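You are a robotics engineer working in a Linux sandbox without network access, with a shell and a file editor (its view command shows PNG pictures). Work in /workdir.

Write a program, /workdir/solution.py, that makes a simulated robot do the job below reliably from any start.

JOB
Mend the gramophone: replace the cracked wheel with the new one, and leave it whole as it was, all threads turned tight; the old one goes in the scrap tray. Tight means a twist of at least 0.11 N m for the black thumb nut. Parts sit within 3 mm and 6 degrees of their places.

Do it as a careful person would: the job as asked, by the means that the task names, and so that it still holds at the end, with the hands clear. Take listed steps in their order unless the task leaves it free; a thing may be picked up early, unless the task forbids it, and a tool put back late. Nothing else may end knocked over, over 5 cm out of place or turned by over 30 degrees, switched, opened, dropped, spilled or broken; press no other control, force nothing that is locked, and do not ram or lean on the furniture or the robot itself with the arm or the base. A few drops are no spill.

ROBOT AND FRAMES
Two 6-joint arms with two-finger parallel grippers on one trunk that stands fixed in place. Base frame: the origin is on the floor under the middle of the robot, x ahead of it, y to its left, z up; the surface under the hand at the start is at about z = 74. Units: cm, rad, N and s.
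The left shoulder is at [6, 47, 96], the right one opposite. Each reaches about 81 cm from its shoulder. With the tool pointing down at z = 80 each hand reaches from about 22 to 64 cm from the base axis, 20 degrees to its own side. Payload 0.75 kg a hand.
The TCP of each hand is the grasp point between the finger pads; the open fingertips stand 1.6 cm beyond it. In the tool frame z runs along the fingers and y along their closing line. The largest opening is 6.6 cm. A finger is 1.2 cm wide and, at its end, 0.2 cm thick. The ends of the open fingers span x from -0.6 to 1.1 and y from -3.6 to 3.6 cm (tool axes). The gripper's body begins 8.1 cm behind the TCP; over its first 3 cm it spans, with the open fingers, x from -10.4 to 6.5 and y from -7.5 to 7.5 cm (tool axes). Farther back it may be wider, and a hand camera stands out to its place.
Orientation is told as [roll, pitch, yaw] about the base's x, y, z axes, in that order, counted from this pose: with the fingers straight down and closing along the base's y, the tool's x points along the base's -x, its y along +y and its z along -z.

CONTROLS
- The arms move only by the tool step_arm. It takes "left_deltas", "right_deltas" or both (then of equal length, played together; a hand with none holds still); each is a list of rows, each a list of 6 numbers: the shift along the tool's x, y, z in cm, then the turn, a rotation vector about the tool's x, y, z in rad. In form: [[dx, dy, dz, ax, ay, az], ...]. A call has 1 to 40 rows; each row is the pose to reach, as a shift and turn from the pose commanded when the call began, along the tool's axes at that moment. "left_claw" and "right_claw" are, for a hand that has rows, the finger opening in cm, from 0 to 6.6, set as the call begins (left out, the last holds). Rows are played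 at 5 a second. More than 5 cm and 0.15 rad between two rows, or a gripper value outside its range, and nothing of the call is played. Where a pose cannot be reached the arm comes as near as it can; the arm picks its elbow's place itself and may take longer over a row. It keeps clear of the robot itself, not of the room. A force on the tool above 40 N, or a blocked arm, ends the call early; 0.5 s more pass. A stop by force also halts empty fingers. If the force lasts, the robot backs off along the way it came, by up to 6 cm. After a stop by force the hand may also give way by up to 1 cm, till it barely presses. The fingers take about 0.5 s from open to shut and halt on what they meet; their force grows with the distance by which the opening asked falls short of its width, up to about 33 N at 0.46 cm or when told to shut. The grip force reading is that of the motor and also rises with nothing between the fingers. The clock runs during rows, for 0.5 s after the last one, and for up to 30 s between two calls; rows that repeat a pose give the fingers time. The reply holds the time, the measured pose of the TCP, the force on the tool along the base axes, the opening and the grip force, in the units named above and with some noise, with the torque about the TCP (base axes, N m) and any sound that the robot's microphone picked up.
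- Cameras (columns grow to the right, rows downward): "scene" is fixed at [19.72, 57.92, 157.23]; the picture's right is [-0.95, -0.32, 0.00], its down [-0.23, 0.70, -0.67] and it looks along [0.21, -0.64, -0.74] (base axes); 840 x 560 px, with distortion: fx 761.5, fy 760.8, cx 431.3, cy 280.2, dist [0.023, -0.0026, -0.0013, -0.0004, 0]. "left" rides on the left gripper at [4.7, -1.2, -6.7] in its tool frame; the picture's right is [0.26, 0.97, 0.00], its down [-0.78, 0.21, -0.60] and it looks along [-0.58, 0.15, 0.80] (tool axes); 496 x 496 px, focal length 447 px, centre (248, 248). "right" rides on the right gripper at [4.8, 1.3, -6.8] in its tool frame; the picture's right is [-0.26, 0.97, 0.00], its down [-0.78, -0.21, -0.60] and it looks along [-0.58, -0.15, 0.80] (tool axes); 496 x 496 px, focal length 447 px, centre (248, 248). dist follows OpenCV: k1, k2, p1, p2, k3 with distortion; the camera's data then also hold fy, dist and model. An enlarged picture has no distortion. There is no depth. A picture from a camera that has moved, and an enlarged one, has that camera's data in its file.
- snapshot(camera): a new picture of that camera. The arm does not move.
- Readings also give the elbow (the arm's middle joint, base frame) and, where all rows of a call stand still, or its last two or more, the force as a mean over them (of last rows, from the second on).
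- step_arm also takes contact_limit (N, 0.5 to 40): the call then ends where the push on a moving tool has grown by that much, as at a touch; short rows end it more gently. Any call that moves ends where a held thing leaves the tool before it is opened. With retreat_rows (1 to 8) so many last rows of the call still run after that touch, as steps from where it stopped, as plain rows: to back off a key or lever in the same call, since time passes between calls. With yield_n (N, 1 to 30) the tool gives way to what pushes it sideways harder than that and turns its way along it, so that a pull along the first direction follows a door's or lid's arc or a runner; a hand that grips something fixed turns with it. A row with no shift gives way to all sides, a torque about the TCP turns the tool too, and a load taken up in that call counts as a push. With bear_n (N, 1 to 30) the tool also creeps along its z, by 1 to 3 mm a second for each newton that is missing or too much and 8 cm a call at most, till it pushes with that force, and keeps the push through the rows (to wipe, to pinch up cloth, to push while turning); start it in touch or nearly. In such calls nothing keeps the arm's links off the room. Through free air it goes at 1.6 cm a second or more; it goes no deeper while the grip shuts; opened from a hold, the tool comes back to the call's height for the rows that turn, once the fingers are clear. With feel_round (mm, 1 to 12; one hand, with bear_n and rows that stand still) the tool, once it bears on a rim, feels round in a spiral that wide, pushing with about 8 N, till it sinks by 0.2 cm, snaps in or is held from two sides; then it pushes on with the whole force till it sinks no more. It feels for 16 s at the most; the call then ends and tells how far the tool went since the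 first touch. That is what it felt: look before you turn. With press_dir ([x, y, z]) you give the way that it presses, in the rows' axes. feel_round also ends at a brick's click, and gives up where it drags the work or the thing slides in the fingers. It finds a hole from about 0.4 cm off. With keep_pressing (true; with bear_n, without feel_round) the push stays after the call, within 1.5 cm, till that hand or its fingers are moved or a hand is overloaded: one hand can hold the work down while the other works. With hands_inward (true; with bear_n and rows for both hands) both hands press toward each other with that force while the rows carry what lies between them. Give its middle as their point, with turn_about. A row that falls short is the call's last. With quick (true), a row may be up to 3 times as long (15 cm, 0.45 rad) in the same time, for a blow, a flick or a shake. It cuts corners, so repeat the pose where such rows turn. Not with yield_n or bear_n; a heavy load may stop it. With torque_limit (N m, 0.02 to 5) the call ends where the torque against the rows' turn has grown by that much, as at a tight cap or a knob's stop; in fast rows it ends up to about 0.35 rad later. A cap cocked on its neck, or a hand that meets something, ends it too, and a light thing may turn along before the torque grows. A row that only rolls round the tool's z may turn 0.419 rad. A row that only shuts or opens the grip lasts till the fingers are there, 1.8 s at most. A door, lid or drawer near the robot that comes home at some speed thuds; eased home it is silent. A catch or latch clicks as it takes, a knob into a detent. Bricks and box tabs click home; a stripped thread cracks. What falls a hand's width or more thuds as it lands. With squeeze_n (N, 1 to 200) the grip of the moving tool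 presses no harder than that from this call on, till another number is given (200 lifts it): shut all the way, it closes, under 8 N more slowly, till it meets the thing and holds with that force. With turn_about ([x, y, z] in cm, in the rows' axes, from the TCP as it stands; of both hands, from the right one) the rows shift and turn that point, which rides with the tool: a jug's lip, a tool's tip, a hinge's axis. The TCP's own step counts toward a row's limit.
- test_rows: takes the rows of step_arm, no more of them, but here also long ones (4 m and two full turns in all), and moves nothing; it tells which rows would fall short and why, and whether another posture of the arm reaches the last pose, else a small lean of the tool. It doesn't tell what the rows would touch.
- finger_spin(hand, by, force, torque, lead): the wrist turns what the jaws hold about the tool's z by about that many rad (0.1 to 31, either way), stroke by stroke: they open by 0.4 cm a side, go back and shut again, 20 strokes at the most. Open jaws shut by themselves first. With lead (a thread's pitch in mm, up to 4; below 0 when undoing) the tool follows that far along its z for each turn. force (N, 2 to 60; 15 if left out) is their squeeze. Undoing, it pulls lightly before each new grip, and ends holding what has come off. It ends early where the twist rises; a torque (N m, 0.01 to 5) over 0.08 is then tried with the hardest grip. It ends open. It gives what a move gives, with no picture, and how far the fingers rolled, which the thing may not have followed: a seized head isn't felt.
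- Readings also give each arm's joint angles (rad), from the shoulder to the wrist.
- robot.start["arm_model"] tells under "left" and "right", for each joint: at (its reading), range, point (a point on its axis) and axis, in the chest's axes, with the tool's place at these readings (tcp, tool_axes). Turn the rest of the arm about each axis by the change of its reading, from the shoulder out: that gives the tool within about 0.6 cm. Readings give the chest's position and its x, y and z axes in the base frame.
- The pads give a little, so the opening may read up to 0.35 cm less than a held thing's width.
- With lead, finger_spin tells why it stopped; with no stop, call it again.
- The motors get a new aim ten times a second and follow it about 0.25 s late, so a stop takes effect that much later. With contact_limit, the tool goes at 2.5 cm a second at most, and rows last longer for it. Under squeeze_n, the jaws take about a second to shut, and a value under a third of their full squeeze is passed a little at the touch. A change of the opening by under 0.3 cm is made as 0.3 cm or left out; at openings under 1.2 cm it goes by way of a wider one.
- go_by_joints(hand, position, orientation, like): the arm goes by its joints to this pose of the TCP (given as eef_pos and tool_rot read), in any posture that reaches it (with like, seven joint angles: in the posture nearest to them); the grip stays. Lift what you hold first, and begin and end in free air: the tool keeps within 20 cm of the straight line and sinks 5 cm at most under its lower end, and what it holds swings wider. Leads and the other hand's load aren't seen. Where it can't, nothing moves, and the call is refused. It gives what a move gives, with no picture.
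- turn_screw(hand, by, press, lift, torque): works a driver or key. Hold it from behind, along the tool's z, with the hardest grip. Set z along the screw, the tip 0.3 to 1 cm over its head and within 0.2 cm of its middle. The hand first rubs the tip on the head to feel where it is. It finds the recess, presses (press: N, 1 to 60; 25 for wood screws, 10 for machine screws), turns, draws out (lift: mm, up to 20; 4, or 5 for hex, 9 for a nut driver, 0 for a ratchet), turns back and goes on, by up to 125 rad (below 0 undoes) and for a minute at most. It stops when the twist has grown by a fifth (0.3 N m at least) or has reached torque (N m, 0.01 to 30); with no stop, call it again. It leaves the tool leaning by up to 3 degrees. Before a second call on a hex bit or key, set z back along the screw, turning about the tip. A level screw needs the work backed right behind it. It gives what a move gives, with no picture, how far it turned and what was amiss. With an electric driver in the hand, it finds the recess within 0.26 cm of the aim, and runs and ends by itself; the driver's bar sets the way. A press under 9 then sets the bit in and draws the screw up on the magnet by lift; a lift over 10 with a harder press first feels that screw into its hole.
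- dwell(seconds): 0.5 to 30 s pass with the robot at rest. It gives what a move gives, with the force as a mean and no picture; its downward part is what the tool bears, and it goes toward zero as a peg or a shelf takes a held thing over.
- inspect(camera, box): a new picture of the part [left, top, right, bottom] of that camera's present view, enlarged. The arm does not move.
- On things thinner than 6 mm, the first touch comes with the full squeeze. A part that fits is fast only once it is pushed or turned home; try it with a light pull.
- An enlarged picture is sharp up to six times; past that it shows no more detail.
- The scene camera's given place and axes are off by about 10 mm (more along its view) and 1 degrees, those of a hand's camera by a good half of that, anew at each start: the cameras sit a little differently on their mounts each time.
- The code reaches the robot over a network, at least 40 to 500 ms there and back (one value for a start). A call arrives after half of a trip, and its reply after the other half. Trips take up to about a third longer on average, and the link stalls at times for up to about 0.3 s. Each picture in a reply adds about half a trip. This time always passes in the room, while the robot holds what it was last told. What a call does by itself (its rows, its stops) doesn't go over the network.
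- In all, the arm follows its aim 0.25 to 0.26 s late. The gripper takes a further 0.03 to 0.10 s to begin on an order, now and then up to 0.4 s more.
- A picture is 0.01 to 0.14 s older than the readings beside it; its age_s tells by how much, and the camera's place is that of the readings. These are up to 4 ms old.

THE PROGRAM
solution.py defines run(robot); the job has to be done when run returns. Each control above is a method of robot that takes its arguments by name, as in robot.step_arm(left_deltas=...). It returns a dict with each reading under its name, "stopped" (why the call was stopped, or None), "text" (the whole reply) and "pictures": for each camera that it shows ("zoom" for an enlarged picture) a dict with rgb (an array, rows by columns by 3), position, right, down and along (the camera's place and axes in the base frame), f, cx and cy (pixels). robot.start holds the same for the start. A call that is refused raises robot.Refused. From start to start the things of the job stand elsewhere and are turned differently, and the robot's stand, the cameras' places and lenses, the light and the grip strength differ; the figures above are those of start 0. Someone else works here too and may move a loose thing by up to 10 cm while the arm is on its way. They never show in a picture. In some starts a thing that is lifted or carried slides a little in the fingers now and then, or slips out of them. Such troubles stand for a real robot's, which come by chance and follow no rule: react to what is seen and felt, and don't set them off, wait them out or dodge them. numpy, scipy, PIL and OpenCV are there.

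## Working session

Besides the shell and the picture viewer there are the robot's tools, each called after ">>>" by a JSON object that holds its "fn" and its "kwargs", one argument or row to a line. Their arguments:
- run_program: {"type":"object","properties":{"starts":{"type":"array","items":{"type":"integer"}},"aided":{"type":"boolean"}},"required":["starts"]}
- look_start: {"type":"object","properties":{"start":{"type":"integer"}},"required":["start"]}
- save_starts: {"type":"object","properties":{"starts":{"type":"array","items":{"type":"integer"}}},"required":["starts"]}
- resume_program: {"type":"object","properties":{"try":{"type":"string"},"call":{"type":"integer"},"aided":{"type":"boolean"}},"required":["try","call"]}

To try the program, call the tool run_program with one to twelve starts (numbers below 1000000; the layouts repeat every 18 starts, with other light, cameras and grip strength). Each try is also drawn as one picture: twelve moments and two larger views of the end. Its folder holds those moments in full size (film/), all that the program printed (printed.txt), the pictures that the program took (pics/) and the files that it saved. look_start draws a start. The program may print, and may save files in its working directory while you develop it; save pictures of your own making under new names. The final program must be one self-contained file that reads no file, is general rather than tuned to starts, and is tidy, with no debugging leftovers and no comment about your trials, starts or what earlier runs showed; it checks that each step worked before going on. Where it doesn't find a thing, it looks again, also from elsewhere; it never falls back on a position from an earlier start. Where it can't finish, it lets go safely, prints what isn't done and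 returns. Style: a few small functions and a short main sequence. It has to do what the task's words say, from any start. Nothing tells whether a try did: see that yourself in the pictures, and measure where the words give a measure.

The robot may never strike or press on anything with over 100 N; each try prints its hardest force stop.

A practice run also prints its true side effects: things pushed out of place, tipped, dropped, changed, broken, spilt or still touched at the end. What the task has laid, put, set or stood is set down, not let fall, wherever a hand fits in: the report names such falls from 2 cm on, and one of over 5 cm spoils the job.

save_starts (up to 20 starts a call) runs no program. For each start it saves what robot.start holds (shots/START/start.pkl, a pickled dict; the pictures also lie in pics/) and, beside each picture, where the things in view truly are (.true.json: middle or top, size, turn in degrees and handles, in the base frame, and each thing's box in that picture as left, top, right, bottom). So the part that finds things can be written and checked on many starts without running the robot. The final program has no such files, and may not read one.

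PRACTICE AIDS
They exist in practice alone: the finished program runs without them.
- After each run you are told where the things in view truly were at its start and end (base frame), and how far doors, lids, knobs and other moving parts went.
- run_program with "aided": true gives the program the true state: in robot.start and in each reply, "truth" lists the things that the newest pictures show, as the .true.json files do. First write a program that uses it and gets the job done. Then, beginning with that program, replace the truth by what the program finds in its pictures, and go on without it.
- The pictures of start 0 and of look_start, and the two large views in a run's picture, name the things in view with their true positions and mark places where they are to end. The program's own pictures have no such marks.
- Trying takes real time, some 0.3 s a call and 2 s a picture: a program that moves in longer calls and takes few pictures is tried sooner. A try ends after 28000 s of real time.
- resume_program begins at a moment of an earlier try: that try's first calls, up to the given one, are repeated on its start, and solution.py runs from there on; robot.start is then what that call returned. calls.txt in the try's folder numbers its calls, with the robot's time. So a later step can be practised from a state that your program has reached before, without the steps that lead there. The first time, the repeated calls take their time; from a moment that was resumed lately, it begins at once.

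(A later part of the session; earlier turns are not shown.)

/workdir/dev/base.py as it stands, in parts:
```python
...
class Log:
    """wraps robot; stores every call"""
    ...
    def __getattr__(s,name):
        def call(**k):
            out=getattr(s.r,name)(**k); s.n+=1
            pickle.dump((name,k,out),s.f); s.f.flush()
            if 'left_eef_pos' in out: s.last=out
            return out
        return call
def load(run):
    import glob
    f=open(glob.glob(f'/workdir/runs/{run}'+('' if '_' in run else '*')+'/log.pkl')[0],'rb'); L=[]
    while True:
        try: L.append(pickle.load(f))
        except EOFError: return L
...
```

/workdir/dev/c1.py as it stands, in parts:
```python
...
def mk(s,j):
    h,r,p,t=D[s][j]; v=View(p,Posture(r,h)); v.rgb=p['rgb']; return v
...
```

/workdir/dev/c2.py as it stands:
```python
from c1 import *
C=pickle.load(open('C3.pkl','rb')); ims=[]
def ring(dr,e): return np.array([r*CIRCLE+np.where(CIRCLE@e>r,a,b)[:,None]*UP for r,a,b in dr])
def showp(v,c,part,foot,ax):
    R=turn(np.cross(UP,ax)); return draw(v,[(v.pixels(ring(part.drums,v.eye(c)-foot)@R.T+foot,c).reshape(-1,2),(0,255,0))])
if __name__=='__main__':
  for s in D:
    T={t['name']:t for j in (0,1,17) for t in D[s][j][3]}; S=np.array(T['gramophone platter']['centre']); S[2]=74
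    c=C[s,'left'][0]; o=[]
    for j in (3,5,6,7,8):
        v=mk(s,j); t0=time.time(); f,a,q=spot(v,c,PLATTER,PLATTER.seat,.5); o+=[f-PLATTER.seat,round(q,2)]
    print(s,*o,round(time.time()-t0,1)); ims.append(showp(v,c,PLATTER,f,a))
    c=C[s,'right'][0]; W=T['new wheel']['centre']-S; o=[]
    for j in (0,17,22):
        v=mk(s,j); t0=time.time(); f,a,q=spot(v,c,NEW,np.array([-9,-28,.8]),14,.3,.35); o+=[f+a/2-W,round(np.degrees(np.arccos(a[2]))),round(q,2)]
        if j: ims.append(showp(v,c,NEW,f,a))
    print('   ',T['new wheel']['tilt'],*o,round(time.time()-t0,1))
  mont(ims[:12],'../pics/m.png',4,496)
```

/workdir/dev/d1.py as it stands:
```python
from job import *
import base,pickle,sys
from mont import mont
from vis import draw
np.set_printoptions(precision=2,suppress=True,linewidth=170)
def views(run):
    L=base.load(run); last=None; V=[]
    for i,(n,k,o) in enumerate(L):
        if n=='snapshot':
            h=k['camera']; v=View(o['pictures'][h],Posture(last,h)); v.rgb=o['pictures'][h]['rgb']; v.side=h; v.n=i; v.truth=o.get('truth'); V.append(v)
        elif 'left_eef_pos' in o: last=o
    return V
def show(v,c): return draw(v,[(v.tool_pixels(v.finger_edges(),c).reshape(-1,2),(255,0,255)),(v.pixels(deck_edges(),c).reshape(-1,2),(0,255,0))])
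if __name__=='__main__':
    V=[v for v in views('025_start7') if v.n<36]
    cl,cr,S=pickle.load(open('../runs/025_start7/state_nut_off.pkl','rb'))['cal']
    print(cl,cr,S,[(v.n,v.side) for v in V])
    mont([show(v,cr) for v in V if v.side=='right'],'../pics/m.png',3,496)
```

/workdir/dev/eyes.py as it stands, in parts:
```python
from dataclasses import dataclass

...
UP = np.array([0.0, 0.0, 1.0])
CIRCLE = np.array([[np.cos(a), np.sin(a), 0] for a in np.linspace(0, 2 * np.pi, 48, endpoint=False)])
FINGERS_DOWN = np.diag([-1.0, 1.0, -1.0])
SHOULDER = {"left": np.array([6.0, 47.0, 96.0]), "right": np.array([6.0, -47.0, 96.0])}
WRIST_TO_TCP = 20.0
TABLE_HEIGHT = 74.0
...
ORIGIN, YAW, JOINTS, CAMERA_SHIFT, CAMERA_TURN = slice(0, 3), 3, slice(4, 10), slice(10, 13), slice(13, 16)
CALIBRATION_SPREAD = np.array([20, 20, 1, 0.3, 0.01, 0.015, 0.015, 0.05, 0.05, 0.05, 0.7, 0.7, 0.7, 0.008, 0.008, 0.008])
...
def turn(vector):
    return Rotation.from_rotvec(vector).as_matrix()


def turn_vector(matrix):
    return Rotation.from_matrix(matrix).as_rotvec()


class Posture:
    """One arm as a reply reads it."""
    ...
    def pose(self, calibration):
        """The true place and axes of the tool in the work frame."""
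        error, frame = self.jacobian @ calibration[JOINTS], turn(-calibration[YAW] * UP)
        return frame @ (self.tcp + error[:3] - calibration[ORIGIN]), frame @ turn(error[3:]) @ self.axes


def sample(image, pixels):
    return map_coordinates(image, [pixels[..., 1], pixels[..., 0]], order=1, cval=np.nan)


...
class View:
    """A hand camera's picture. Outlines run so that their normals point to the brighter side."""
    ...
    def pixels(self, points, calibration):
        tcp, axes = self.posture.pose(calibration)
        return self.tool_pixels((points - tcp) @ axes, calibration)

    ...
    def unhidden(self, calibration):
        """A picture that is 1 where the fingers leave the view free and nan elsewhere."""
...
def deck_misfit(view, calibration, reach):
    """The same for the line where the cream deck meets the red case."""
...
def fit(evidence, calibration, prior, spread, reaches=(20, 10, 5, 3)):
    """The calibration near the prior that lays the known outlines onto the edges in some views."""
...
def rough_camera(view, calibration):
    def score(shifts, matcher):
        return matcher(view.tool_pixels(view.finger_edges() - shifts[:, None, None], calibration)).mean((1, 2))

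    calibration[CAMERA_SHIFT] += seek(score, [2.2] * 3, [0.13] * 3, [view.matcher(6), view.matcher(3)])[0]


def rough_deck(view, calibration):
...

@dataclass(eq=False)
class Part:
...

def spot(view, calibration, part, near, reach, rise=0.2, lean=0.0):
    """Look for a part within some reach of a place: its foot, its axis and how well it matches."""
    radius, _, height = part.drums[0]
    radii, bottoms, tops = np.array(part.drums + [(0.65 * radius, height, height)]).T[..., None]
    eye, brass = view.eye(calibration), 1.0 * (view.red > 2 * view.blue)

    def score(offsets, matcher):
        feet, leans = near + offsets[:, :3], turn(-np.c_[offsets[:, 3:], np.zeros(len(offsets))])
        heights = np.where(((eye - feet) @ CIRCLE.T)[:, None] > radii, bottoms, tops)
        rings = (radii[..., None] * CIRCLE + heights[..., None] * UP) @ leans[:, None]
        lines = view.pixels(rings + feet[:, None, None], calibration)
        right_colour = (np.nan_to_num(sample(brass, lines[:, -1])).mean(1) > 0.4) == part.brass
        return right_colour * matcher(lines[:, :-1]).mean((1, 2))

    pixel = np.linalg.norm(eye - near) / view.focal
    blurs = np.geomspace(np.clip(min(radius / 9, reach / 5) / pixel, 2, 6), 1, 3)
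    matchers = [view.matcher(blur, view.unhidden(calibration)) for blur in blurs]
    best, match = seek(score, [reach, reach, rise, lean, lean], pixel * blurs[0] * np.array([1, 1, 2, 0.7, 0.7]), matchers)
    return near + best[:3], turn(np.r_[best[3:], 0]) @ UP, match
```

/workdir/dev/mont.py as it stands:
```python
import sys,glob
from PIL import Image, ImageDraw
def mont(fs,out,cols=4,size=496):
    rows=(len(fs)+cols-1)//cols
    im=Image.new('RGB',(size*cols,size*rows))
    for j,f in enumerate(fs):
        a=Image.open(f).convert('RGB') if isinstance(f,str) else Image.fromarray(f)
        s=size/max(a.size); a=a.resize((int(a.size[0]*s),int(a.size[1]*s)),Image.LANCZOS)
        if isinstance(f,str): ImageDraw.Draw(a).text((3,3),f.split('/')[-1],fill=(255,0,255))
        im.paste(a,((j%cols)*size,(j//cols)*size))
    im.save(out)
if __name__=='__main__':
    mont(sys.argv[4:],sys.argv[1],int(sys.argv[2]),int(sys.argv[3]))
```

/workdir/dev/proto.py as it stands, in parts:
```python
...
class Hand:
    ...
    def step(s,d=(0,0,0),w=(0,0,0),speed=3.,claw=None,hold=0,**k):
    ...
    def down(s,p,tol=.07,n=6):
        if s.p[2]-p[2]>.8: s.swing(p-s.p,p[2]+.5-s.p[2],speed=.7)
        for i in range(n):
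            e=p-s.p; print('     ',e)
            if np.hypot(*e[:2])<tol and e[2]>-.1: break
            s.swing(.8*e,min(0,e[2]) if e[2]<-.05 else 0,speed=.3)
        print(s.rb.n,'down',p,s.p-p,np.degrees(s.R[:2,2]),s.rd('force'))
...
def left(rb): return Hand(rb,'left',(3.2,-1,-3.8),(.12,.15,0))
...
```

```bash
cd /workdir/dev; mkdir -p old; cp eyes.py arms.py job.py wrap.py old/; python - <<'E'
import re
s=open('eyes.py').read()
a=s.index('@dataclass'); b=s.index('def spot(')
s=s[:a]+'''def deck_fits(view, calibration):
    misfit = abs(deck_misfit(view, calibration, 3)(calibration))
    return len(misfit) >= 12 and np.median(misfit) < 1.5


@dataclass(eq=False)
class Part:
    name: str
    drums: list  # radius, bottom and top of the cylinders that make its outline
    seat: np.ndarray  # the middle of its foot in the whole gramophone
    entry: float  # the height of its foot where it meets the top of its pin
    width: float  # the opening of the fingers that hold it
    grip: float = 1.85  # the height of the TCP over its foot
    yaw: float = 0.0  # of the hand at its seat
    brass: bool = False
    parking: np.ndarray = None  # where it is put aside
    place: np.ndarray = None  # where it is thought to lie while it is loose


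STUD = np.array([-3.8, 3.8, 0.0])
WHEEL_DRUMS = [(2.52, 0.2, 0.82), (1.96, 0.96, 1.0)]
NUT = Part("thumb nut", [(1.35, 0, 1.55)], 11.85 * UP, 12.7, 2.62)
SPACER = Part("spacer", [(1.18, 0, 1.2)], 10.6 * UP, 12.7, 2.27, brass=True)
PLATTER = Part("platter", [(8.11, 2.35, 2.58), (8.43, 2.37, 2.5), (1.8, 3.78, 3.97)], 6.6 * UP, 10.7, 3.56, 4.5)
CAP = Part("cap", [(0.75, 0, 1.2), (0.75, 1.2, 1.2)], STUD + 7.3 * UP, 8.15, 1.37, yaw=-0.9)
OLD = Part("cracked wheel", WHEEL_DRUMS, STUD + 6.3 * UP, 8.15, 4.92, yaw=-0.9)
NEW = Part("new wheel", WHEEL_DRUMS, STUD + 6.3 * UP, 8.15, 4.92, yaw=-0.9, brass=True)


'''+s[b:]+'''

def spot_tray(view, calibration):
    """The middle of the blue scrap tray's floor, or None."""
    steps = np.arange(-25, 25, 0.25)
    grid = np.stack(np.meshgrid(steps + 5, steps - 30, [2.0]), -1)[:, :, 0]
    blue = sample((view.blue > 1.8 * view.red) * view.unhidden(calibration), view.pixels(grid, calibration)) > 0.5
    count, labels = cv2.connectedComponents(blue.astype(np.uint8))
    patch = max((grid[labels == k] for k in range(1, count)), key=len, default=[])
    return np.r_[patch.mean(0)[:2], 0.4] if len(patch) > 500 else None
'''
open('eyes.py','w').write(s)
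E
cat > arms.py <<'E'
from eyes import *

DEAD_BAND = np.array([0.004, 0.011, 0.004, 0, 0, 0])
SOFTNESS = np.array([0, 1, 0.6, 0, 0, 0])
SAG = 0.025
CLEAR = 16.5


class Trouble(Exception):
    """A step did not work."""


def require(condition, complaint):
    if not condition:
        raise Trouble(complaint)


def facing(yaw, lean=0.0):
    return turn(yaw * UP) @ turn([0, -lean, 0]) @ FINGERS_DOWN


class Hand:
    """One arm with its camera, moved in the work frame."""

    def __init__(self, robot, side):
        self.robot, self.side = robot, side
        self.calibration = np.zeros(len(CALIBRATION_SPREAD))
        self.load = None  # the part that it carries
        self.hold, self.lean = None, 0.0  # where that part's foot is in tool axes, and the lean that keeps it level
        self.note(robot.start)

    def note(self, reply):
        self.reply, self.posture = reply, Posture(reply, self.side)
        self.push, self.twist = reply[self.side + "_force"][2], reply[self.side + "_ft_torque"][2]

    @property
    def place(self):
        return self.posture.pose(self.calibration)[0]

    @property
    def axes(self):
        return self.posture.pose(self.calibration)[1]

    def heading(self, place):
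        """The direction from the shoulder to a place."""
        x, y, _ = place - (SHOULDER[self.side] - self.calibration[ORIGIN]) @ turn(self.calibration[YAW] * UP)
        return np.arctan2(y, x)

    def look(self):
        self.note(self.robot.dwell(seconds=0.5))
        return View(self.robot.snapshot(camera=self.side)["pictures"][self.side], self.posture)

    def row(self, twist):
        """A shift and turn in base axes as a row; the commanded axes lead the sagging tool."""
        commanded = turn(-SAG * self.posture.jacobian[3:, 1]) @ self.posture.axes
        return np.r_[twist[:3] @ commanded, twist[3:] @ self.posture.axes]

    def play(self, rows, claw=None, **options):
        if claw is not None:
            options[self.side + "_claw"] = claw
        self.note(self.robot.step_arm(**{self.side + "_deltas": np.array(rows, float).tolist()}, **options))
        part = self.load
        if part and ("left the tool" in (self.reply["stopped"] or "") or self.posture.width < part.width / 2):
            part.place, self.load = self.place * [1, 1, 0], None
            raise Trouble(f"the {part.name} slipped out of the fingers")

    def claw(self, width):
        self.play(np.zeros((3, 6)), width)

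    def move(self, place, axes=None, claw=None, speed=3.0, circle=0.0):
        """Go straight to a pose, overshooting each joint's friction; there, feel round in a spiral if asked."""
        jacobian, tool = self.posture.jacobian, self.posture.axes
        twist = np.r_[turn(self.calibration[YAW] * UP) @ (place - self.place),
                      np.zeros(3) if axes is None else tool @ turn_vector(self.axes.T @ axes)]
        moving = np.clip(np.linalg.solve(jacobian, twist) / [0.002, 0.004, 0.008, 1, 1, 1], -1, 1)
        goal, kick = self.row(twist), self.row(jacobian @ (DEAD_BAND * moving))
        count = int(min(37, max(np.linalg.norm(goal[:3]) / speed, np.linalg.norm(goal[3:]) / 0.125))) + 1
        swings = [circle * k / (38 - count) * CIRCLE[6 * k % 48] for k in range(1, 39 - count) if circle]
        self.play([goal * min(1, (k + 1) / count) + kick for k in range(count + 1)]
                  + [goal + kick + self.row(np.r_[s, np.cross(tool[:, 2], s) / WRIST_TO_TCP]) for s in swings]
                  + [goal], claw)

    def settle(self, place, axes, within, **options):
        for attempt in range(6):
            self.move(place, axes, **options)
            if np.linalg.norm(place - self.place) < within + 0.02 * attempt or self.push > 8:
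                break

    def travel(self, place, axes, **options):
        """Rise clear of the gramophone, cross over and come down to a place."""
        height = max(CLEAR + (self.hold[2] - 2 if self.load else 0), place[2])
        if self.place[2] < height - 1:
            self.move(np.r_[self.place[:2], height])
        self.move(np.r_[place[:2], height], axes, **options)
        if place[2] < height:
            self.move(place, axes)

    def lower(self, height):
        """Go down till the tool bears on something or reaches a height."""
        for _ in range(5):
            self.move(np.r_[self.place[:2], height], speed=0.5)
            if self.push > 4 or self.place[2] < height + 0.1:
                break

    def press(self, depth):
        """Aim past what the tool touches, in the direction in which the soft arm pushes straight down."""
        jacobian = self.posture.jacobian
        twist = jacobian @ (SOFTNESS * jacobian[2])
        self.play(np.linspace(0, self.row(-depth * twist / twist[2]), 3 + int(abs(depth)))[1:])

    def pull(self, force, rise):
        """Pull upward, harder and harder up to a force, and tell whether the hand came up."""
        height = self.place[2]
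        for _ in range(20):
            self.press(-0.45)
            trace("pull", self, self.place[2] - height)
            if self.place[2] > height + rise or self.push < -force:
                break
        return self.place[2] > height + rise

    def roll(self, angle, claw=None, step=0.38, **options):
        angles = np.r_[0, 0, np.linspace(0, angle, int(abs(angle) / step) + 2)]
        self.play(np.outer(angles, [0, 0, 0, 0, 0, 1]), claw, **options)

    def release(self):
        self.load = None
        self.claw(min(6.6, self.posture.width + 1.4))
        self.move(self.place + 4 * UP)


def trace(*a):
    TRACE[0](*a)


TRACE = [lambda *a: None]
E
cat > job.py <<'E'
from arms import *

FIRST_LOOK = {"left": [28, 14, 108], "right": [28, -26, 105]}
DECK_LOOKS = {"left": [(-13, 0, 28, 0), (-9, 8, 26, -0.8), (0, 13, 26, -1.55), (-3, 4, 21, -1.5), (-6, 12, 24, 0), (-4, 0, 21, 0)],
              "right": [(-17, -25, 23, 0.9), (-22, -18, 22, 0.5), (-14, -32, 18, 1), (-14, -23, 22, 1.4)]}
SEARCH = {"left": [(-13, 28, 0), (0, 22, 0), (-15, 10, 0), (-15, -8, 0), (0, 34, 0), (-4, 2, 5.8), (-4, 2, 9.1)],
          "right": [(-9, -26, 0.5), (-15, -18, 0), (-2, -36, 0), (-14, -38, 0), (-2, -26, 0.4)]}
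ASIDE = {"left": np.array([-12, 22, 17.5]), "right": np.array([-14, -36, 17.5])}
STROKE = 5.7
PITCH = 0.1
NUT_HOLD = np.array([0.1, 0, NUT.grip])


def calibrate(hand, rough):
    """Learn where a hand and its camera truly are, from pictures of its own fingers and of the gramophone."""
    hand.calibration = rough.copy()
    hand.travel(ASIDE[hand.side], facing(0), claw=5.0)
    wide = hand.look()
    hand.claw(3.5)
    evidence = [(finger_misfit, wide), (finger_misfit, hand.look()), (height_misfit, wide)]
    rough_camera(wide, hand.calibration)
    hand.calibration = fit(evidence, hand.calibration, rough, CALIBRATION_SPREAD)
    for *place, yaw in DECK_LOOKS[hand.side]:
        hand.move(place, facing(yaw), claw=6.6)
        view = hand.look()
        if len(evidence) == 3:
            rough_deck(view, hand.calibration)
        evidence.append((deck_misfit, view))
        hand.calibration = fit(evidence, hand.calibration, rough, CALIBRATION_SPREAD)
        require(deck_fits(view, hand.calibration), "the gramophone is not to be made out")
    trace("cal", hand, evidence)
    require(all(deck_fits(view, hand.calibration) for _, view in evidence[3:]), "the pictures do not agree")
    hand.move(ASIDE[hand.side], facing(0))


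def survey(left, right):
    """Find the gramophone with both hands and choose where the parts are put aside."""
    for hand in right, left:
        hand.calibration = np.zeros(len(CALIBRATION_SPREAD))
        hand.move(FIRST_LOOK[hand.side], facing(0), claw=6.6)
    rough = np.r_[47, 15, TABLE_HEIGHT, np.zeros(13)]
    rough_deck(left.look(), rough)
    calibrate(left, rough)
    rough[[0, 1, YAW]] = left.calibration[[0, 1, YAW]]
    calibrate(right, rough)
    x, y, _ = rough[ORIGIN] - SHOULDER["right"]
    handover = -15.2, min(52, np.sqrt(58 ** 2 - (x - 15.2) ** 2)) - y
    for part, parking in zip((NUT, SPACER, CAP, PLATTER, OLD, NEW), ((-12.5, 31), (-12.5, 24.5), (-13.5, 18), (2, 22.5), handover, handover)):
        part.place = part.parking = np.r_[parking, 0]
    NEW.place = np.array(SEARCH["right"][0])


def locate_gramophone(hand):
    """Look at the gramophone and move the work frame to where it stands now."""
    *place, yaw = DECK_LOOKS[hand.side][-1]
    hand.travel(place, facing(yaw), claw=6.6)
    view, guess = hand.look(), hand.calibration.copy()
    for _ in range(2):
        calibration = fit([(deck_misfit, view)], guess, guess, np.r_[5, 5, 1e-6, 0.3, np.full(12, 1e-6)])
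        if deck_fits(view, calibration):
            trace("deck", hand, calibration[:4] - hand.calibration[:4])
            hand.calibration = calibration
            return view
        rough_deck(view, guess)
    raise Trouble("the gramophone is not to be made out")


def on_pin(hand, part):
    view = locate_gramophone(hand)
    foot, _, match = spot(view, hand.calibration, part, part.seat, 0.3, 0.5)
    trace("find", hand, part, view, foot, UP, match)
    return match > 0.3


def look_for(hand, part, near, reach, yaw=0.0):
    back, height = (6, 13) if reach > 2 or part is PLATTER else (2, 7)
    place = near + facing(yaw) @ [back, 0, -height - 3 * (part.grip - 1.85)]
    (hand.travel if reach > 2 else hand.move)(place, facing(yaw), claw=6.6)
    rise, lean = (0.7, 0.4) if hand.side == "right" else (0.05 * part.width, 0)
    view = hand.look()
    foot, axis, match = spot(view, hand.calibration, part, near, reach, rise, lean)
    trace("find", hand, part, view, foot, axis, match)
    return (foot, axis) if match > 0.4 else (None, None)


def grip_yaw(foot, axis):
    """The fingers close across a tilted part's level line, or else along a wall of the case that is near."""
    if axis[2] < 0.988:
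        return (np.arctan2(axis[1], axis[0]) + 2.1) % np.pi - 2.1
    return -np.pi / 2 if abs(foot[0]) < 12.5 and abs(foot[1] + 2.5) < 21.5 and foot[2] < 3 else 0.0


def find(hand, part):
    """Look for a loose part where it was, then elsewhere, and measure it from close by."""
    for near in [part.place, *sorted(np.array(SEARCH[hand.side]), key=lambda p: np.linalg.norm((p - part.place)[:2]))]:
        foot, axis = look_for(hand, part, near, 12)
        if foot is not None:
            foot, axis = look_for(hand, part, np.r_[foot[:2], near[2]], 1.5, grip_yaw(foot, axis))
        if foot is not None:
            return foot + (axis - UP) / 2, grip_yaw(foot, axis)
    raise Trouble(f"the {part.name} is not to be seen")


def find_tray(hand):
    place = np.array([-10.0, -30, 24])
    for _ in range(4):
        hand.travel(place, facing(0), claw=6.6)
        tray = spot_tray(hand.look(), hand.calibration)
        trace("tray", hand, tray)
        if tray is None:
            place += [-3, -4, 3]
        elif np.linalg.norm((tray - place)[:2] - [15.5, 0]) < 3:
            return tray
        else:
            place = np.r_[tray[:2] - [15.5, 0], 24]
    raise Trouble("the scrap tray is not to be seen")


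def grip(hand, part, foot, yaw, lean=0.0):
    axes = facing(yaw, lean)
    goal = foot + (part.grip - 1.6) * UP - axes @ [0.2 + lean, 0, 1.6]
    hand.settle(goal + 2.3 * UP, axes, 0.35, claw=min(6.6, part.width + 1.6))
    hand.settle(goal, axes, 0.16, speed=1.5)
    require(hand.place[2] < goal[2] + 0.5, f"the fingers do not get down beside the {part.name}")
    hand.hold, hand.lean = (foot - hand.place) @ hand.axes * [1, 0, 1], lean
    hand.claw(0)
    trace("take", hand, part, foot, hand.hold)
    require(abs(hand.posture.width - part.width) < 0.25, f"the fingers missed the {part.name}")


def pick_up(hand, part, lean=0.0):
    grip(hand, part, *find(hand, part), lean)
    hand.load = part


def set_down(hand, foot):
    part, axes = hand.load, facing(0, hand.lean)
    goal = foot - axes @ hand.hold
    hand.travel(goal + 1.5 * UP, axes)
    hand.settle(goal + 1.0 * UP, axes, 0.6)
    hand.lower(goal[2] - 0.6)
    trace("down", hand, part, foot, hand.hold)
    part.place = hand.place + hand.axes @ hand.hold
    hand.release()


def put_on(hand):
    """Lower the held part over its pin, feeling for the hole."""
    part, axes = hand.load, facing(hand.load.yaw)
    home = part.seat - axes @ hand.hold
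    touch = home + (part.entry - part.seat[2]) * UP
    hand.travel(touch + 1.5 * UP, axes)
    hand.settle(touch + 0.3 * UP, axes, 0.15, speed=1)
    trace("over", hand, part, part.seat, hand.hold)
    for circle in (0.4, 0.6, 0.8, 1.0)[:3 if part is NUT else 4]:
        hand.move(np.r_[touch[:2], hand.place[2] if hand.push > 3 else touch[2] - 0.5], axes, speed=0.4, circle=circle)
        trace("probe", hand, part, part.seat, hand.hold, touch[2] - hand.place[2])
        if hand.place[2] < touch[2] - 0.35:
            break
    if part is not NUT:
        hand.lower(home[2] - 0.3)
        trace("home", hand, part, part.seat, hand.hold)
        require(hand.place[2] < (home[2] + 2 * touch[2]) / 3, f"the {part.name} does not go onto its pin")


def regrip_nut(hand, rise, yaw):
    """Open, roll the wrist round to a yaw counted from the arm's heading, and centre on the nut again."""
    x, y, _ = -hand.axes[:, 0]
    heading = hand.heading(NUT.seat)
    hand.roll((np.arctan2(y, x) - heading + np.pi) % (2 * np.pi) - np.pi - yaw, claw=4.4)
    axes = facing(heading + yaw)
    hand.settle(NUT.seat + rise * UP - axes @ NUT_HOLD, axes, 0.18)


def unscrew(hand):
    hand.travel(NUT.seat + 4.5 * UP, facing(hand.heading(NUT.seat)), claw=4.4)
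    regrip_nut(hand, 2.3, -STROKE / 2)
    for rise in np.minimum(np.arange(12) * PITCH * STROKE / (2 * np.pi), 0.65):
        regrip_nut(hand, rise, -STROKE / 2)
        hand.hold, hand.lean = (NUT.seat + rise * UP - hand.place) @ hand.axes * [1, 0, 1], 0.0
        hand.roll(-STROKE, claw=0)
        trace("stroke", hand, NUT, NUT.seat, hand.hold)
        require(hand.posture.width > NUT.width - 0.2, "the fingers are off the thumb nut's middle")
        if rise > 0.5 and hand.pull(5, 0.3):
            hand.load = NUT
            hand.move(hand.place + 2 * UP)
            return hand.roll(STROKE / 2 + hand.heading(NUT.seat))
    raise Trouble("the thumb nut does not come off")


def tighten(hand):
    """Turn the nut on in small steps and tell whether it became tight."""
    regrip_nut(hand, 0, 0)
    for _ in range(16):
        hand.roll(0.05, claw=0)
        trace("tight", hand, NUT, NUT.seat, NUT_HOLD)
        if hand.twist > 0.35:
            break
    return hand.twist > 0.28


def screw_on(hand):
    hand.roll(STROKE / 2 - hand.heading(NUT.seat), step=0.22, torque_limit=0.15)
    trace("stroke", hand, NUT, NUT.seat, hand.hold)
    if hand.pull(5, 0.3):
        hand.roll(hand.heading(NUT.seat) - STROKE / 2)
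        raise Trouble("the thread did not take")
    hand.load = None


def screw_down(hand):
    for rise in np.maximum(0.6 - np.arange(12) * PITCH * STROKE / (2 * np.pi), 0):
        regrip_nut(hand, rise, STROKE / 2)
        hand.roll(STROKE, claw=0, step=0.22, torque_limit=0.15)
        trace("stroke", hand, NUT, NUT.seat, NUT_HOLD)
        require(hand.posture.width > NUT.width - 0.2, "the fingers are off the thumb nut's middle")
        if hand.reply["stopped"] and tighten(hand):
            return hand.release()
    raise Trouble("the thumb nut does not get tight")


def pull_cap(hand, helper):
    """Pull the gripped cap off its stud while the other hand holds the gramophone down."""
    corner = np.array([-8.3, -7.0, 7.0])
    axes = facing(helper.heading(corner), 0.8) @ turn(-np.pi / 2 * UP)
    ready = corner + 2 * UP - 15 * axes[:, 2]
    helper.move(ready, axes, claw=0)
    helper.settle(corner + 1.5 * UP, axes, 0.3)
    helper.move(corner, axes, speed=0.7)
    depth = 0
    while helper.push < 20 and depth < 6:
        helper.press(1.0)
        depth += 1
    trace("hold", helper, depth)
    came_off = helper.push > 10 and hand.pull(34, 0.8)
    helper.press(-depth - 1)
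    helper.move(ready, axes)
    helper.move(ASIDE["right"], facing(0), claw=6.6)
    require(came_off and hand.posture.width > CAP.width / 2, "the cap does not come off")


def press_cap(hand):
    """Press the cap home with the shut fingertips."""
    axes = facing(CAP.yaw)
    top = CAP.seat + 1.45 * UP - axes @ [0.32, 0, 1.6]
    hand.claw(0)
    hand.settle(top + 0.4 * UP, axes, 0.13, speed=1)
    hand.move(top - 0.3 * UP, axes, speed=0.4)
    depth = 0
    while hand.push < 31 and depth < 5 and "snap" not in hand.reply["text"]:
        hand.press(0.6)
        depth += 0.6
        trace("press", hand, CAP, CAP.seat, np.array([0.32, 0, 2.8]))
    hand.press(-depth - 1)
    hand.move(hand.place + 4 * UP, axes)


def take_off(part, hand, helper):
    """Take a part off the gramophone and put it aside."""
    if not on_pin(hand, part):
        pick_up(hand, part)
    elif part is NUT:
        unscrew(hand)
    else:
        hand.travel(part.seat + (part.grip + 3) * UP, facing(part.yaw))
        grip(hand, part, part.seat, part.yaw)
        if part is CAP:
            pull_cap(hand, helper)
        hand.load = part
        hand.move(np.r_[hand.place[:2], part.entry + part.grip + 2], speed=1.2)
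    set_down(hand, part.parking)


def scrap(hand, helper):
    helper.travel(ASIDE[helper.side], facing(0))
    tray = find_tray(hand)
    pick_up(hand, OLD, lean=0.4)
    set_down(hand, tray)


def hand_over(hand):
    pick_up(hand, NEW)
    set_down(hand, NEW.parking)
    NEW.place[2] = 0
    hand.travel(ASIDE[hand.side], facing(0))


def mount(part, hand):
    """Put a part in its place in the gramophone and make it fast."""
    if not on_pin(hand, part):
        pick_up(hand, part)
        put_on(hand)
        screw_on(hand) if part is NUT else hand.release()
    elif part in (CAP, NUT):
        hand.travel(part.seat + 6 * UP, facing(part.yaw))
    if part is CAP:
        press_cap(hand)
    if part is NUT:
        screw_down(hand)
    require(on_pin(hand, part), f"the {part.name} is not in its place")


def let_go(hand):
    """Put down what a hand carries, open it and take it aside."""
    if hand.load:
        set_down(hand, hand.load.parking)
    elif hand.place[2] < CLEAR - 1:
        hand.release()
    if hand.calibration.any():
        hand.travel(ASIDE[hand.side], facing(0))


def plan(left, right):
    steps = [("find the gramophone", partial(survey, left, right))]
    steps += [(f"take the {part.name} off", partial(take_off, part, left, right)) for part in (NUT, SPACER, PLATTER, CAP, OLD)]
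    steps += [("put the cracked wheel in the scrap tray", partial(scrap, right, left)), ("fetch the new wheel", partial(hand_over, right))]
    return steps + [(f"fit the {part.name}", partial(mount, part, left)) for part in (NEW, CAP, PLATTER, SPACER, NUT)]


def succeeds(robot, step, tidy=(), tries=4):
    for _ in range(tries):
        try:
            step()
            return True
        except (Trouble, robot.Refused) as trouble:
            print("Trouble:", trouble)
            for hand in tidy:
                succeeds(robot, partial(let_go, hand), tries=2)
    return False


def run(robot):
    hands = Hand(robot, "left"), Hand(robot, "right")
    steps = plan(*hands)
    while steps and succeeds(robot, steps[0][1], hands):
        steps.pop(0)
    print("Not done: " + "; ".join(name for name, _ in steps) if steps else "The gramophone is mended.")
E
sed -i 's/^from dataclasses import dataclass/from dataclasses import dataclass\nfrom functools import partial/' eyes.py
cat > wrap.py <<'E'
import job,arms,pickle,traceback,time
from job import *
from base import Log
np.set_printoptions(precision=2,suppress=True,linewidth=200)
G={}; PARTS=NUT,SPACER,PLATTER,CAP,OLD,NEW
NAMES={'thumb nut':'thumb nut','spacer':'spacer','platter':'platter','cap':' cap','cracked wheel':'cracked','new wheel':'new wheel'}
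def truth(name):
    for t in G['rb'].truth:
        if name in t['name'] and 'centre' in t and 'goal' not in t['name']: return np.array(t['centre'])-G['S']-UP*t['size'][2]/2,t['tilt']
    return np.full(3,np.nan),-1
class TLog(Log):
    truth=[]
    def snapshot(s,**k):
        o=Log.__getattr__(s,'snapshot')(**k); s.truth=o.get('truth',[])
        for t in s.truth:
            if 'portable' in t['name']: G['S']=np.r_[t['centre'][:2],74]+[0,2.5,0]
        return o
def extra(h):
    r=h.reply; return f"F{np.array(r[h.side+'_force'])} Tz{r[h.side+'_ft_torque'][2]} w{h.posture.width} {r['stopped'] or ''} {[l for l in r['text'].splitlines() if 'heard' in l] or ''}"
def out(*o): print(*o,file=G['f'],flush=True)
def trace(what,h,*a):
    rb=G['rb']; o=[rb.n,what]
    if what=='cal':
        c=h.calibration; r=[m(v,c,3)(c) for m,v in a[0]]; o+=[h.side,np.degrees(c[3:10]).round(1),c[10:13],[len(x) for x in r],np.array([np.median(abs(x)) if len(x) else 9 for x in r]).round(1)]
    elif what=='find':
        part,v,f,ax,m=a; t,tilt=truth(NAMES[part.name]); o+=[part.name,f,'err',f-t,round(np.degrees(np.arccos(ax[2]))),tilt,round(m,2)]
        G.setdefault('finds',[]).append((rb.n,h.side,part.name,h.calibration.copy(),f,ax,m,t)); pickle.dump(G['finds'],open('finds.pkl','wb'))
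    elif what=='deck': o+=[a[0],G.get('S')]
    elif a and isinstance(a[0],Part):
        part,seat,hold=a[:3]; est=h.place+h.axes@hold; o+=[part.name,'est',est-seat]
        if what in G['peek']:
            rb.snapshot(camera=h.side); t,tilt=truth(NAMES[part.name]); o+=['true',t-seat,tilt]
        o+=[*np.round(a[3:],2),extra(h)]
    else: o+=[h.place,*[x if x is None else np.round(x,2) for x in a],extra(h)]
    out(*o)
arms.TRACE[0]=trace
def main(robot,first=0,last=12,state=None,peek=(),tries=4):
    rb=G['rb']=TLog(robot); G['peek']=peek; G['f']=open('trace.txt','w'); hands=Hand(rb,'left'),Hand(rb,'right'); steps=plan(*hands)
    job.print=lambda *a:(print(rb.n,*a),out(rb.n,*a))
    if state:
        d=pickle.load(open(f'/workdir/runs/{state}/state.pkl','rb'))[first]; hands[0].calibration,hands[1].calibration,S=d['cal']
        for p,(a,b) in zip(PARTS,d['parts']): p.place,p.parking=a,b
        if S is not None: G['S']=S
    D={}
    for i in range(first,last+1):
        D[i]=pickle.loads(pickle.dumps(dict(cal=(hands[0].calibration,hands[1].calibration,G.get('S')),parts=[(p.place,p.parking) for p in PARTS]))); pickle.dump(D,open('state.pkl','wb'))
        out('==',i,steps[i][0],'call',rb.n,'t',rb.last['t'])
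        try:
            if not succeeds(rb,steps[i][1],hands,tries): print('FAILED',steps[i][0]); break
        except Exception: print(traceback.format_exc()[-700:]); break
    print('end',rb.n,rb.last['t'])
E
cat > ../solution.py <<'E'
import sys; sys.path.insert(0,'/workdir/dev')
import wrap
def run(robot): wrap.main(robot,peek=('over','probe','home','down'),tries=2)
E
cat > d6.py <<'E'
from c1 import *
from c2 import showp
C=pickle.load(open('C3.pkl','rb')); ims=[]
for s in D:
    c=C[s,'left'][0]; o=[]
    for j in range(1,10):
        v=mk(s,j); p=v.posture.pose(c)[0]
        if np.linalg.norm(p-[-4,0,21])<3:
            f,a,q=spot(v,c,NUT,NUT.seat,.3,.5); o+=[j,p,f-NUT.seat,round(q,2)]; ims.append(showp(v,c,NUT,f,a))
    print(s,*o)
mont(ims[:8],'../pics/m.png',4,496)
E
python d6.py
```

```text
0
2
5
7
9
13
16
17Traceback (most recent call last):
    fh = fp.fileno()
         ^^^^^^^^^
AttributeError: '_idat' object has no attribute 'fileno'

During handling of the above exception, another exception occurred:

Traceback (most recent call last):
  File "/workdir/dev/d6.py", line 11, in <module>
    mont(ims[:8],'../pics/m.png',4,496)
    ~~~~^^^^^^^^^^^^^^^^^^^^^^^^^^^^^^^
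  File "/workdir/dev/mont.py", line 11, in mont
    im.save(out)
    ~~~~~~~^^^^^
ValueError: cannot write empty image
```

View /workdir/pics/m.png

```bash
cd /workdir/dev; cat > d6.py <<'E'
from c1 import *
from c2 import showp
import d1
C=pickle.load(open('C3.pkl','rb')); ims=[]
for s in D:
    c=C[s,'left'][0]; o=[]
    for j in range(2,10):
        v=mk(s,j); p=v.posture.pose(c)[0]
        if s==0: print(j,p)
        f,a,q=spot(v,c,NUT,NUT.seat,.3,.5); o+=[f-NUT.seat,round(q,2)]
    print(s,*o)
for run in('025_start7','025_start12'):
    c=pickle.load(open(f'../runs/{run}/state_nut_off.pkl','rb'))['cal'][0]
    for v in [v for v in d1.views(run) if v.n in(16,18)]:
        f,a,q=spot(v,c,NUT,NUT.seat,.3,.5); print(f,q); ims.append(showp(v,c,NUT,f,a))
mont(ims[:8],'../pics/m.png',4,496)
E
python d6.py
```

```text
2 [-13.05   0.88  27.86]
3 [-9.09  8.71 26.16]
4 [ 0.1  13.51 25.72]
5 [-0.31  0.74 17.34]
6 [-0.    0.53 18.52]
7 [-0.17  0.65 17.63]
8 [-0.13  0.54 18.28]
9 [-6.21 12.6  24.17]
0 [ 0.3   0.11 -0.19] 0.5 [ 0.3  -0.25 -0.47] 0.51 [-0.01 -0.3  -0.47] 0.48 [-0.3  -0.04 -0.48] 0.67 [-0.11  0.3   0.07] 0.53 [-0.06  0.11  0.  ] 0.57 [-0.12 -0.09  0.12] 0.64 [ 0.08 -0.14 -0.46] 0.0
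2 [ 0.27  0.22 -0.04] 0.57 [ 0.3   0.01 -0.22] 0.49 [ 0.   -0.3  -0.36] 0.53 [-0.13  0.2   0.15] 0.61 [-0.08  0.02 -0.43] 0.6 [ 0.    0.11 -0.13] 0.53 [-0.08  0.09  0.11] 0.61 [ 0.08 -0.14 -0.46] 0.0
5 [ 0.3   0.24 -0.26] 0.57 [ 0.3  -0.17 -0.5 ] 0.51 [ 0.02 -0.3  -0.48] 0.61 [-0.3  -0.06 -0.39] 0.63 [-0.2   0.3   0.15] 0.45 [-0.11  0.17  0.15] 0.54 [-0.26  0.25 -0.43] 0.56 [ 0.08 -0.14 -0.46] 0.0
7 [ 0.24  0.07 -0.08] 0.57 [ 0.3  -0.11 -0.25] 0.51 [-0.03 -0.3  -0.33] 0.55 [-0.26  0.07 -0.5 ] 0.64 [-0.  -0.1 -0.5] 0.58 [-0.03  0.15 -0.04] 0.49 [-0.11 -0.06  0.15] 0.57 [-0.3   0.23 -0.5 ] 0.21
9 [ 0.21  0.22 -0.09] 0.58 [ 0.3  -0.19 -0.5 ] 0.51 [ 0.09 -0.3  -0.5 ] 0.6 [-0.25  0.15 -0.49] 0.67 [-0.08  0.3   0.01] 0.6 [ 0.    0.21 -0.01] 0.52 [-0.05  0.02  0.13] 0.61 [ 0.08 -0.14 -0.46] 0.0
13 [ 0.25  0.06 -0.09] 0.53 [ 0.3  -0.19 -0.32] 0.55 [-0.   -0.3  -0.41] 0.49 [-0.3   0.05 -0.43] 0.7 [-0.06 -0.11 -0.5 ] 0.61 [ 0.09  0.13 -0.5 ] 0.51 [-0.16  0.28 -0.5 ] 0.63 [-0.3   0.26 -0.5 ] 0.17
16 [ 0.24  0.16 -0.18] 0.56 [ 0.23 -0.2  -0.5 ] 0.55 [ 0.06 -0.3  -0.42] 0.5 [-0.3   0.09 -0.49] 0.64 [-0.16  0.24  0.01] 0.46 [-0.18  0.12  0.29] 0.57 [-0.12  0.08 -0.15] 0.6 [ 0.08 -0.14 -0.46] 0.0
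17 [ 0.21  0.09 -0.04] 0.63 [ 0.3  -0.24 -0.42] 0.56 [ 0.02 -0.3  -0.34] 0.6 [-0.24  0.02 -0.5 ] 0.63 [-0.1   0.22 -0.07] 0.63 [-0.13  0.15  0.12] 0.59 [-0.14  0.05 -0.11] 0.62 [ 0.08 -0.14 -0.46] 0.0
[ 0.12 -0.23 11.35] 0.4843740862148569
[ 0.24  0.07 11.66] 0.5568298126997044
[ 0.25 -0.29 11.35] 0.566887865208912
[ 0.29  0.19 11.35] 0.5412122469423538
```

View /workdir/pics/m.png

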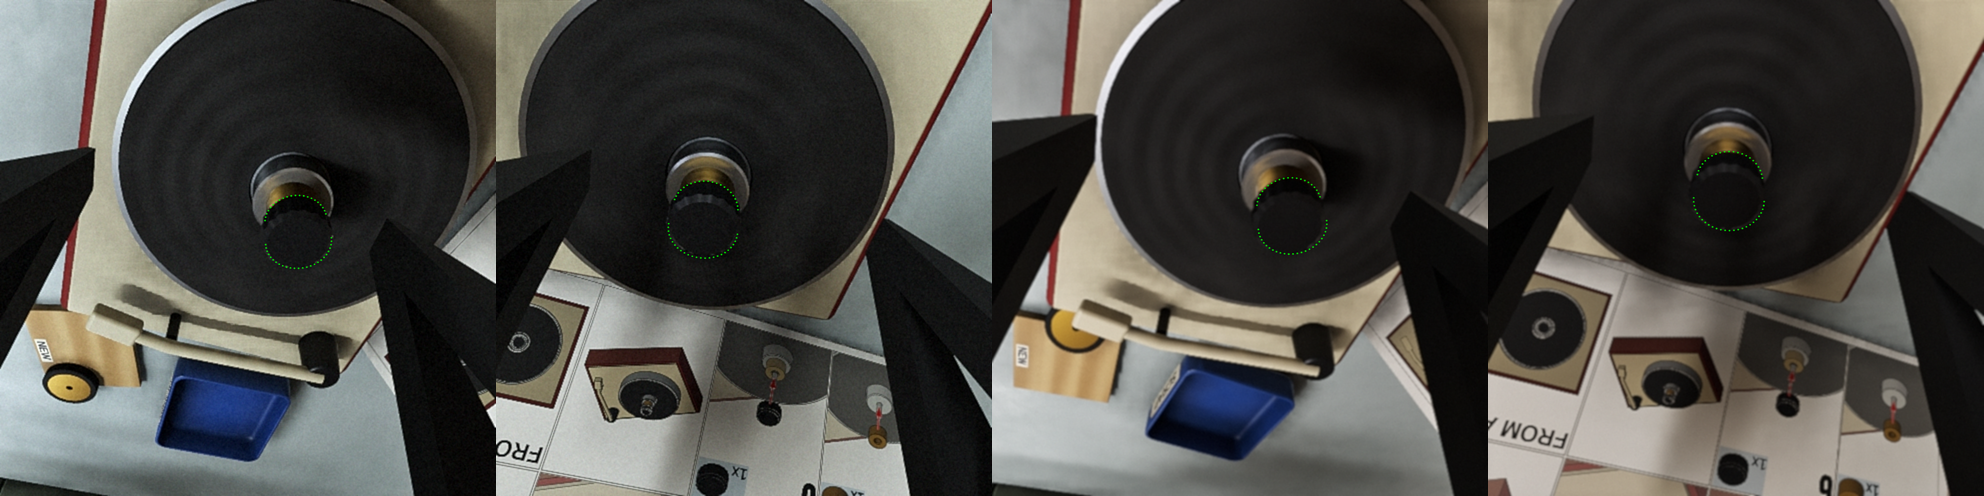

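```bash
cd /workdir/dev; python - <<'E'
s=open('job.py').read()
s=s.replace('(0, 13, 26, -1.55), (-3, 4, 21, -1.5), (-6, 12, 24, 0), (-4, 0, 21, 0)]','(-6, 12, 24, 0), (-4, 0, 21, 0), (-3, 4, 21, -1.5), (0, 13, 25, -1.55)]')
open('job.py','w').write(s)
s=open('wrap.py').read()
s=s.replace("def main(robot,first=0,last=12,state=None,peek=(),tries=4):\n","""def main(robot,first=0,last=12,state=None,peek=(),tries=4,cheat=False):
    if cheat:
        real=job.on_pin
        def on_pin(h,p):
            a=real(h,p); t,_=truth(NAMES[p.name]); b=bool(np.linalg.norm((t-p.seat)[:2])<.8); out('  on_pin',a,b); return b
        job.on_pin=on_pin
""")
open('wrap.py','w').write(s)
E
sed -i 's/tries=2)/tries=2,cheat=True)/' ../solution.py; cat ../solution.py
```

```text
import sys; sys.path.insert(0,'/workdir/dev')
import wrap
def run(robot): wrap.main(robot,peek=('over','probe','home','down'),tries=2,cheat=True)
```

>>> {"fn": "run_program", "kwargs": {
  "starts": [12,10],
  "aided": true
}}

```text
start 12: the program ran to its end; ended at 874 s after 504 calls; force stops 0; side effects: none; picture: runs/026_start12/film.png
truly, at the start (base frame, cm): new wheel middle [34.2, -11.2, 75.2], turned -18.0 degrees; gramophone platter middle [43.5, 10.5, 82.6], turned -90.0 degrees; brass spacer middle [43.5, 10.5, 85.2], turned -90.0 degrees; black thumb nut middle [43.5, 10.5, 86.7], turned -90.0 degrees; scrap tray inside top [48.4, -18.4, 74.4], turned -100.0 degrees; spares board middle [33.5, -17.0, 74.4], turned -89.0 degrees; red portable gramophone middle [43.5, 8.0, 80.4], turned -90.0 degrees; scrap tray middle [48.4, -18.4, 75.5], turned -100.0 degrees
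truly, at the end (base frame, cm): gramophone platter middle [43.5, 10.4, 82.6], turned -91.0 degrees; brass spacer middle [43.5, 10.4, 85.2], turned -91.0 degrees; black thumb nut middle [43.5, 10.4, 86.7], turned -78.0 degrees; cracked wheel middle [48.7, -18.5, 74.9], turned -30.0 degrees; scrap tray inside top [48.5, -18.4, 74.4], turned -100.0 degrees; spares board middle [33.4, -17.0, 74.4], turned -89.0 degrees; scrap tray middle [48.5, -18.4, 75.5], turned -100.0 degrees; red portable gramophone middle [43.5, 7.9, 80.4], turned -90.0 degrees; gramophone leaflet middle [69.7, 14.5, 87.3], turned -100.0 degrees
416 Trouble: the thread did not take
end 504 873.6

start 10: the program ran to its end; ended at 120 s after 92 calls; force stops 0; side effects: none; picture: runs/026_start10/film.png
truly, at the start (base frame, cm): new wheel middle [39.7, -23.0, 75.4], turned 73.0 degrees; gramophone platter middle [48.5, 10.5, 82.6], turned -90.0 degrees; brass spacer middle [48.5, 10.5, 85.2], turned -90.0 degrees; black thumb nut middle [48.5, 10.5, 86.7], turned -90.0 degrees; scrap tray inside top [53.4, -21.7, 74.4], turned -94.0 degrees; spares board middle [39.5, -18.4, 74.4], turned -116.0 degrees; scrap tray middle [53.4, -21.7, 75.5], turned -94.0 degrees; small yellow t-shirt middle [56.0, 54.2, 77.0], its own corners (two of the hem, then the upper outer ends) [[50.6, 52.6, 74.1], [51.8, 58.8, 74.1], [54.2, 63.8, 74.1], [60.5, 52.4, 74.1]], the middle of its top edge [54.8, 59.3, 77.3], 21% lying open; red portable gramophone middle [48.5, 8.0, 80.4], turned -90.0 degrees
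truly, at the end (base frame, cm): new wheel middle [39.7, -23.0, 75.4], turned 73.0 degrees; gramophone platter middle [48.5, 10.5, 82.6], turned -90.0 degrees; brass spacer middle [48.5, 10.5, 85.2], turned -90.0 degrees; black thumb nut middle [48.5, 10.5, 86.7], turned -90.0 degrees; scrap tray inside top [53.4, -21.7, 74.4], turned -94.0 degrees; spares board middle [39.5, -18.4, 74.4], turned -116.0 degrees; scrap tray middle [53.4, -21.7, 75.5], turned -94.0 degrees; red portable gramophone middle [48.5, 8.0, 80.4], turned -90.0 degrees; light tent light switch middle [44.4, -54.0, 84.3], turned to -10.0 degrees (shut -10.0, open 10.0); small yellow t-shirt middle [56.0, 54.2, 77.0], its own corners (two of the hem, then the upper outer ends) [[50.6, 52.6, 74.1], [51.8, 58.8, 74.1], [54.2, 63.8, 74.1], [60.5, 52.4, 74.1]], the middle of its top edge [54.8, 59.3, 77.3], 21% lying open; gramophone leaflet middle [76.4, 12.9, 87.3], turned -81.0 degrees
truly, parts that move: light tent light switch turns from -10 (shut) to 10 (open) degrees: -10 at the start, -10 to -10 on the way, -10 at the end
44 Trouble: the gramophone is not to be made out
90 Trouble: the gramophone is not to be made out
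FAILED find the gramophone
end 92 120.4
```

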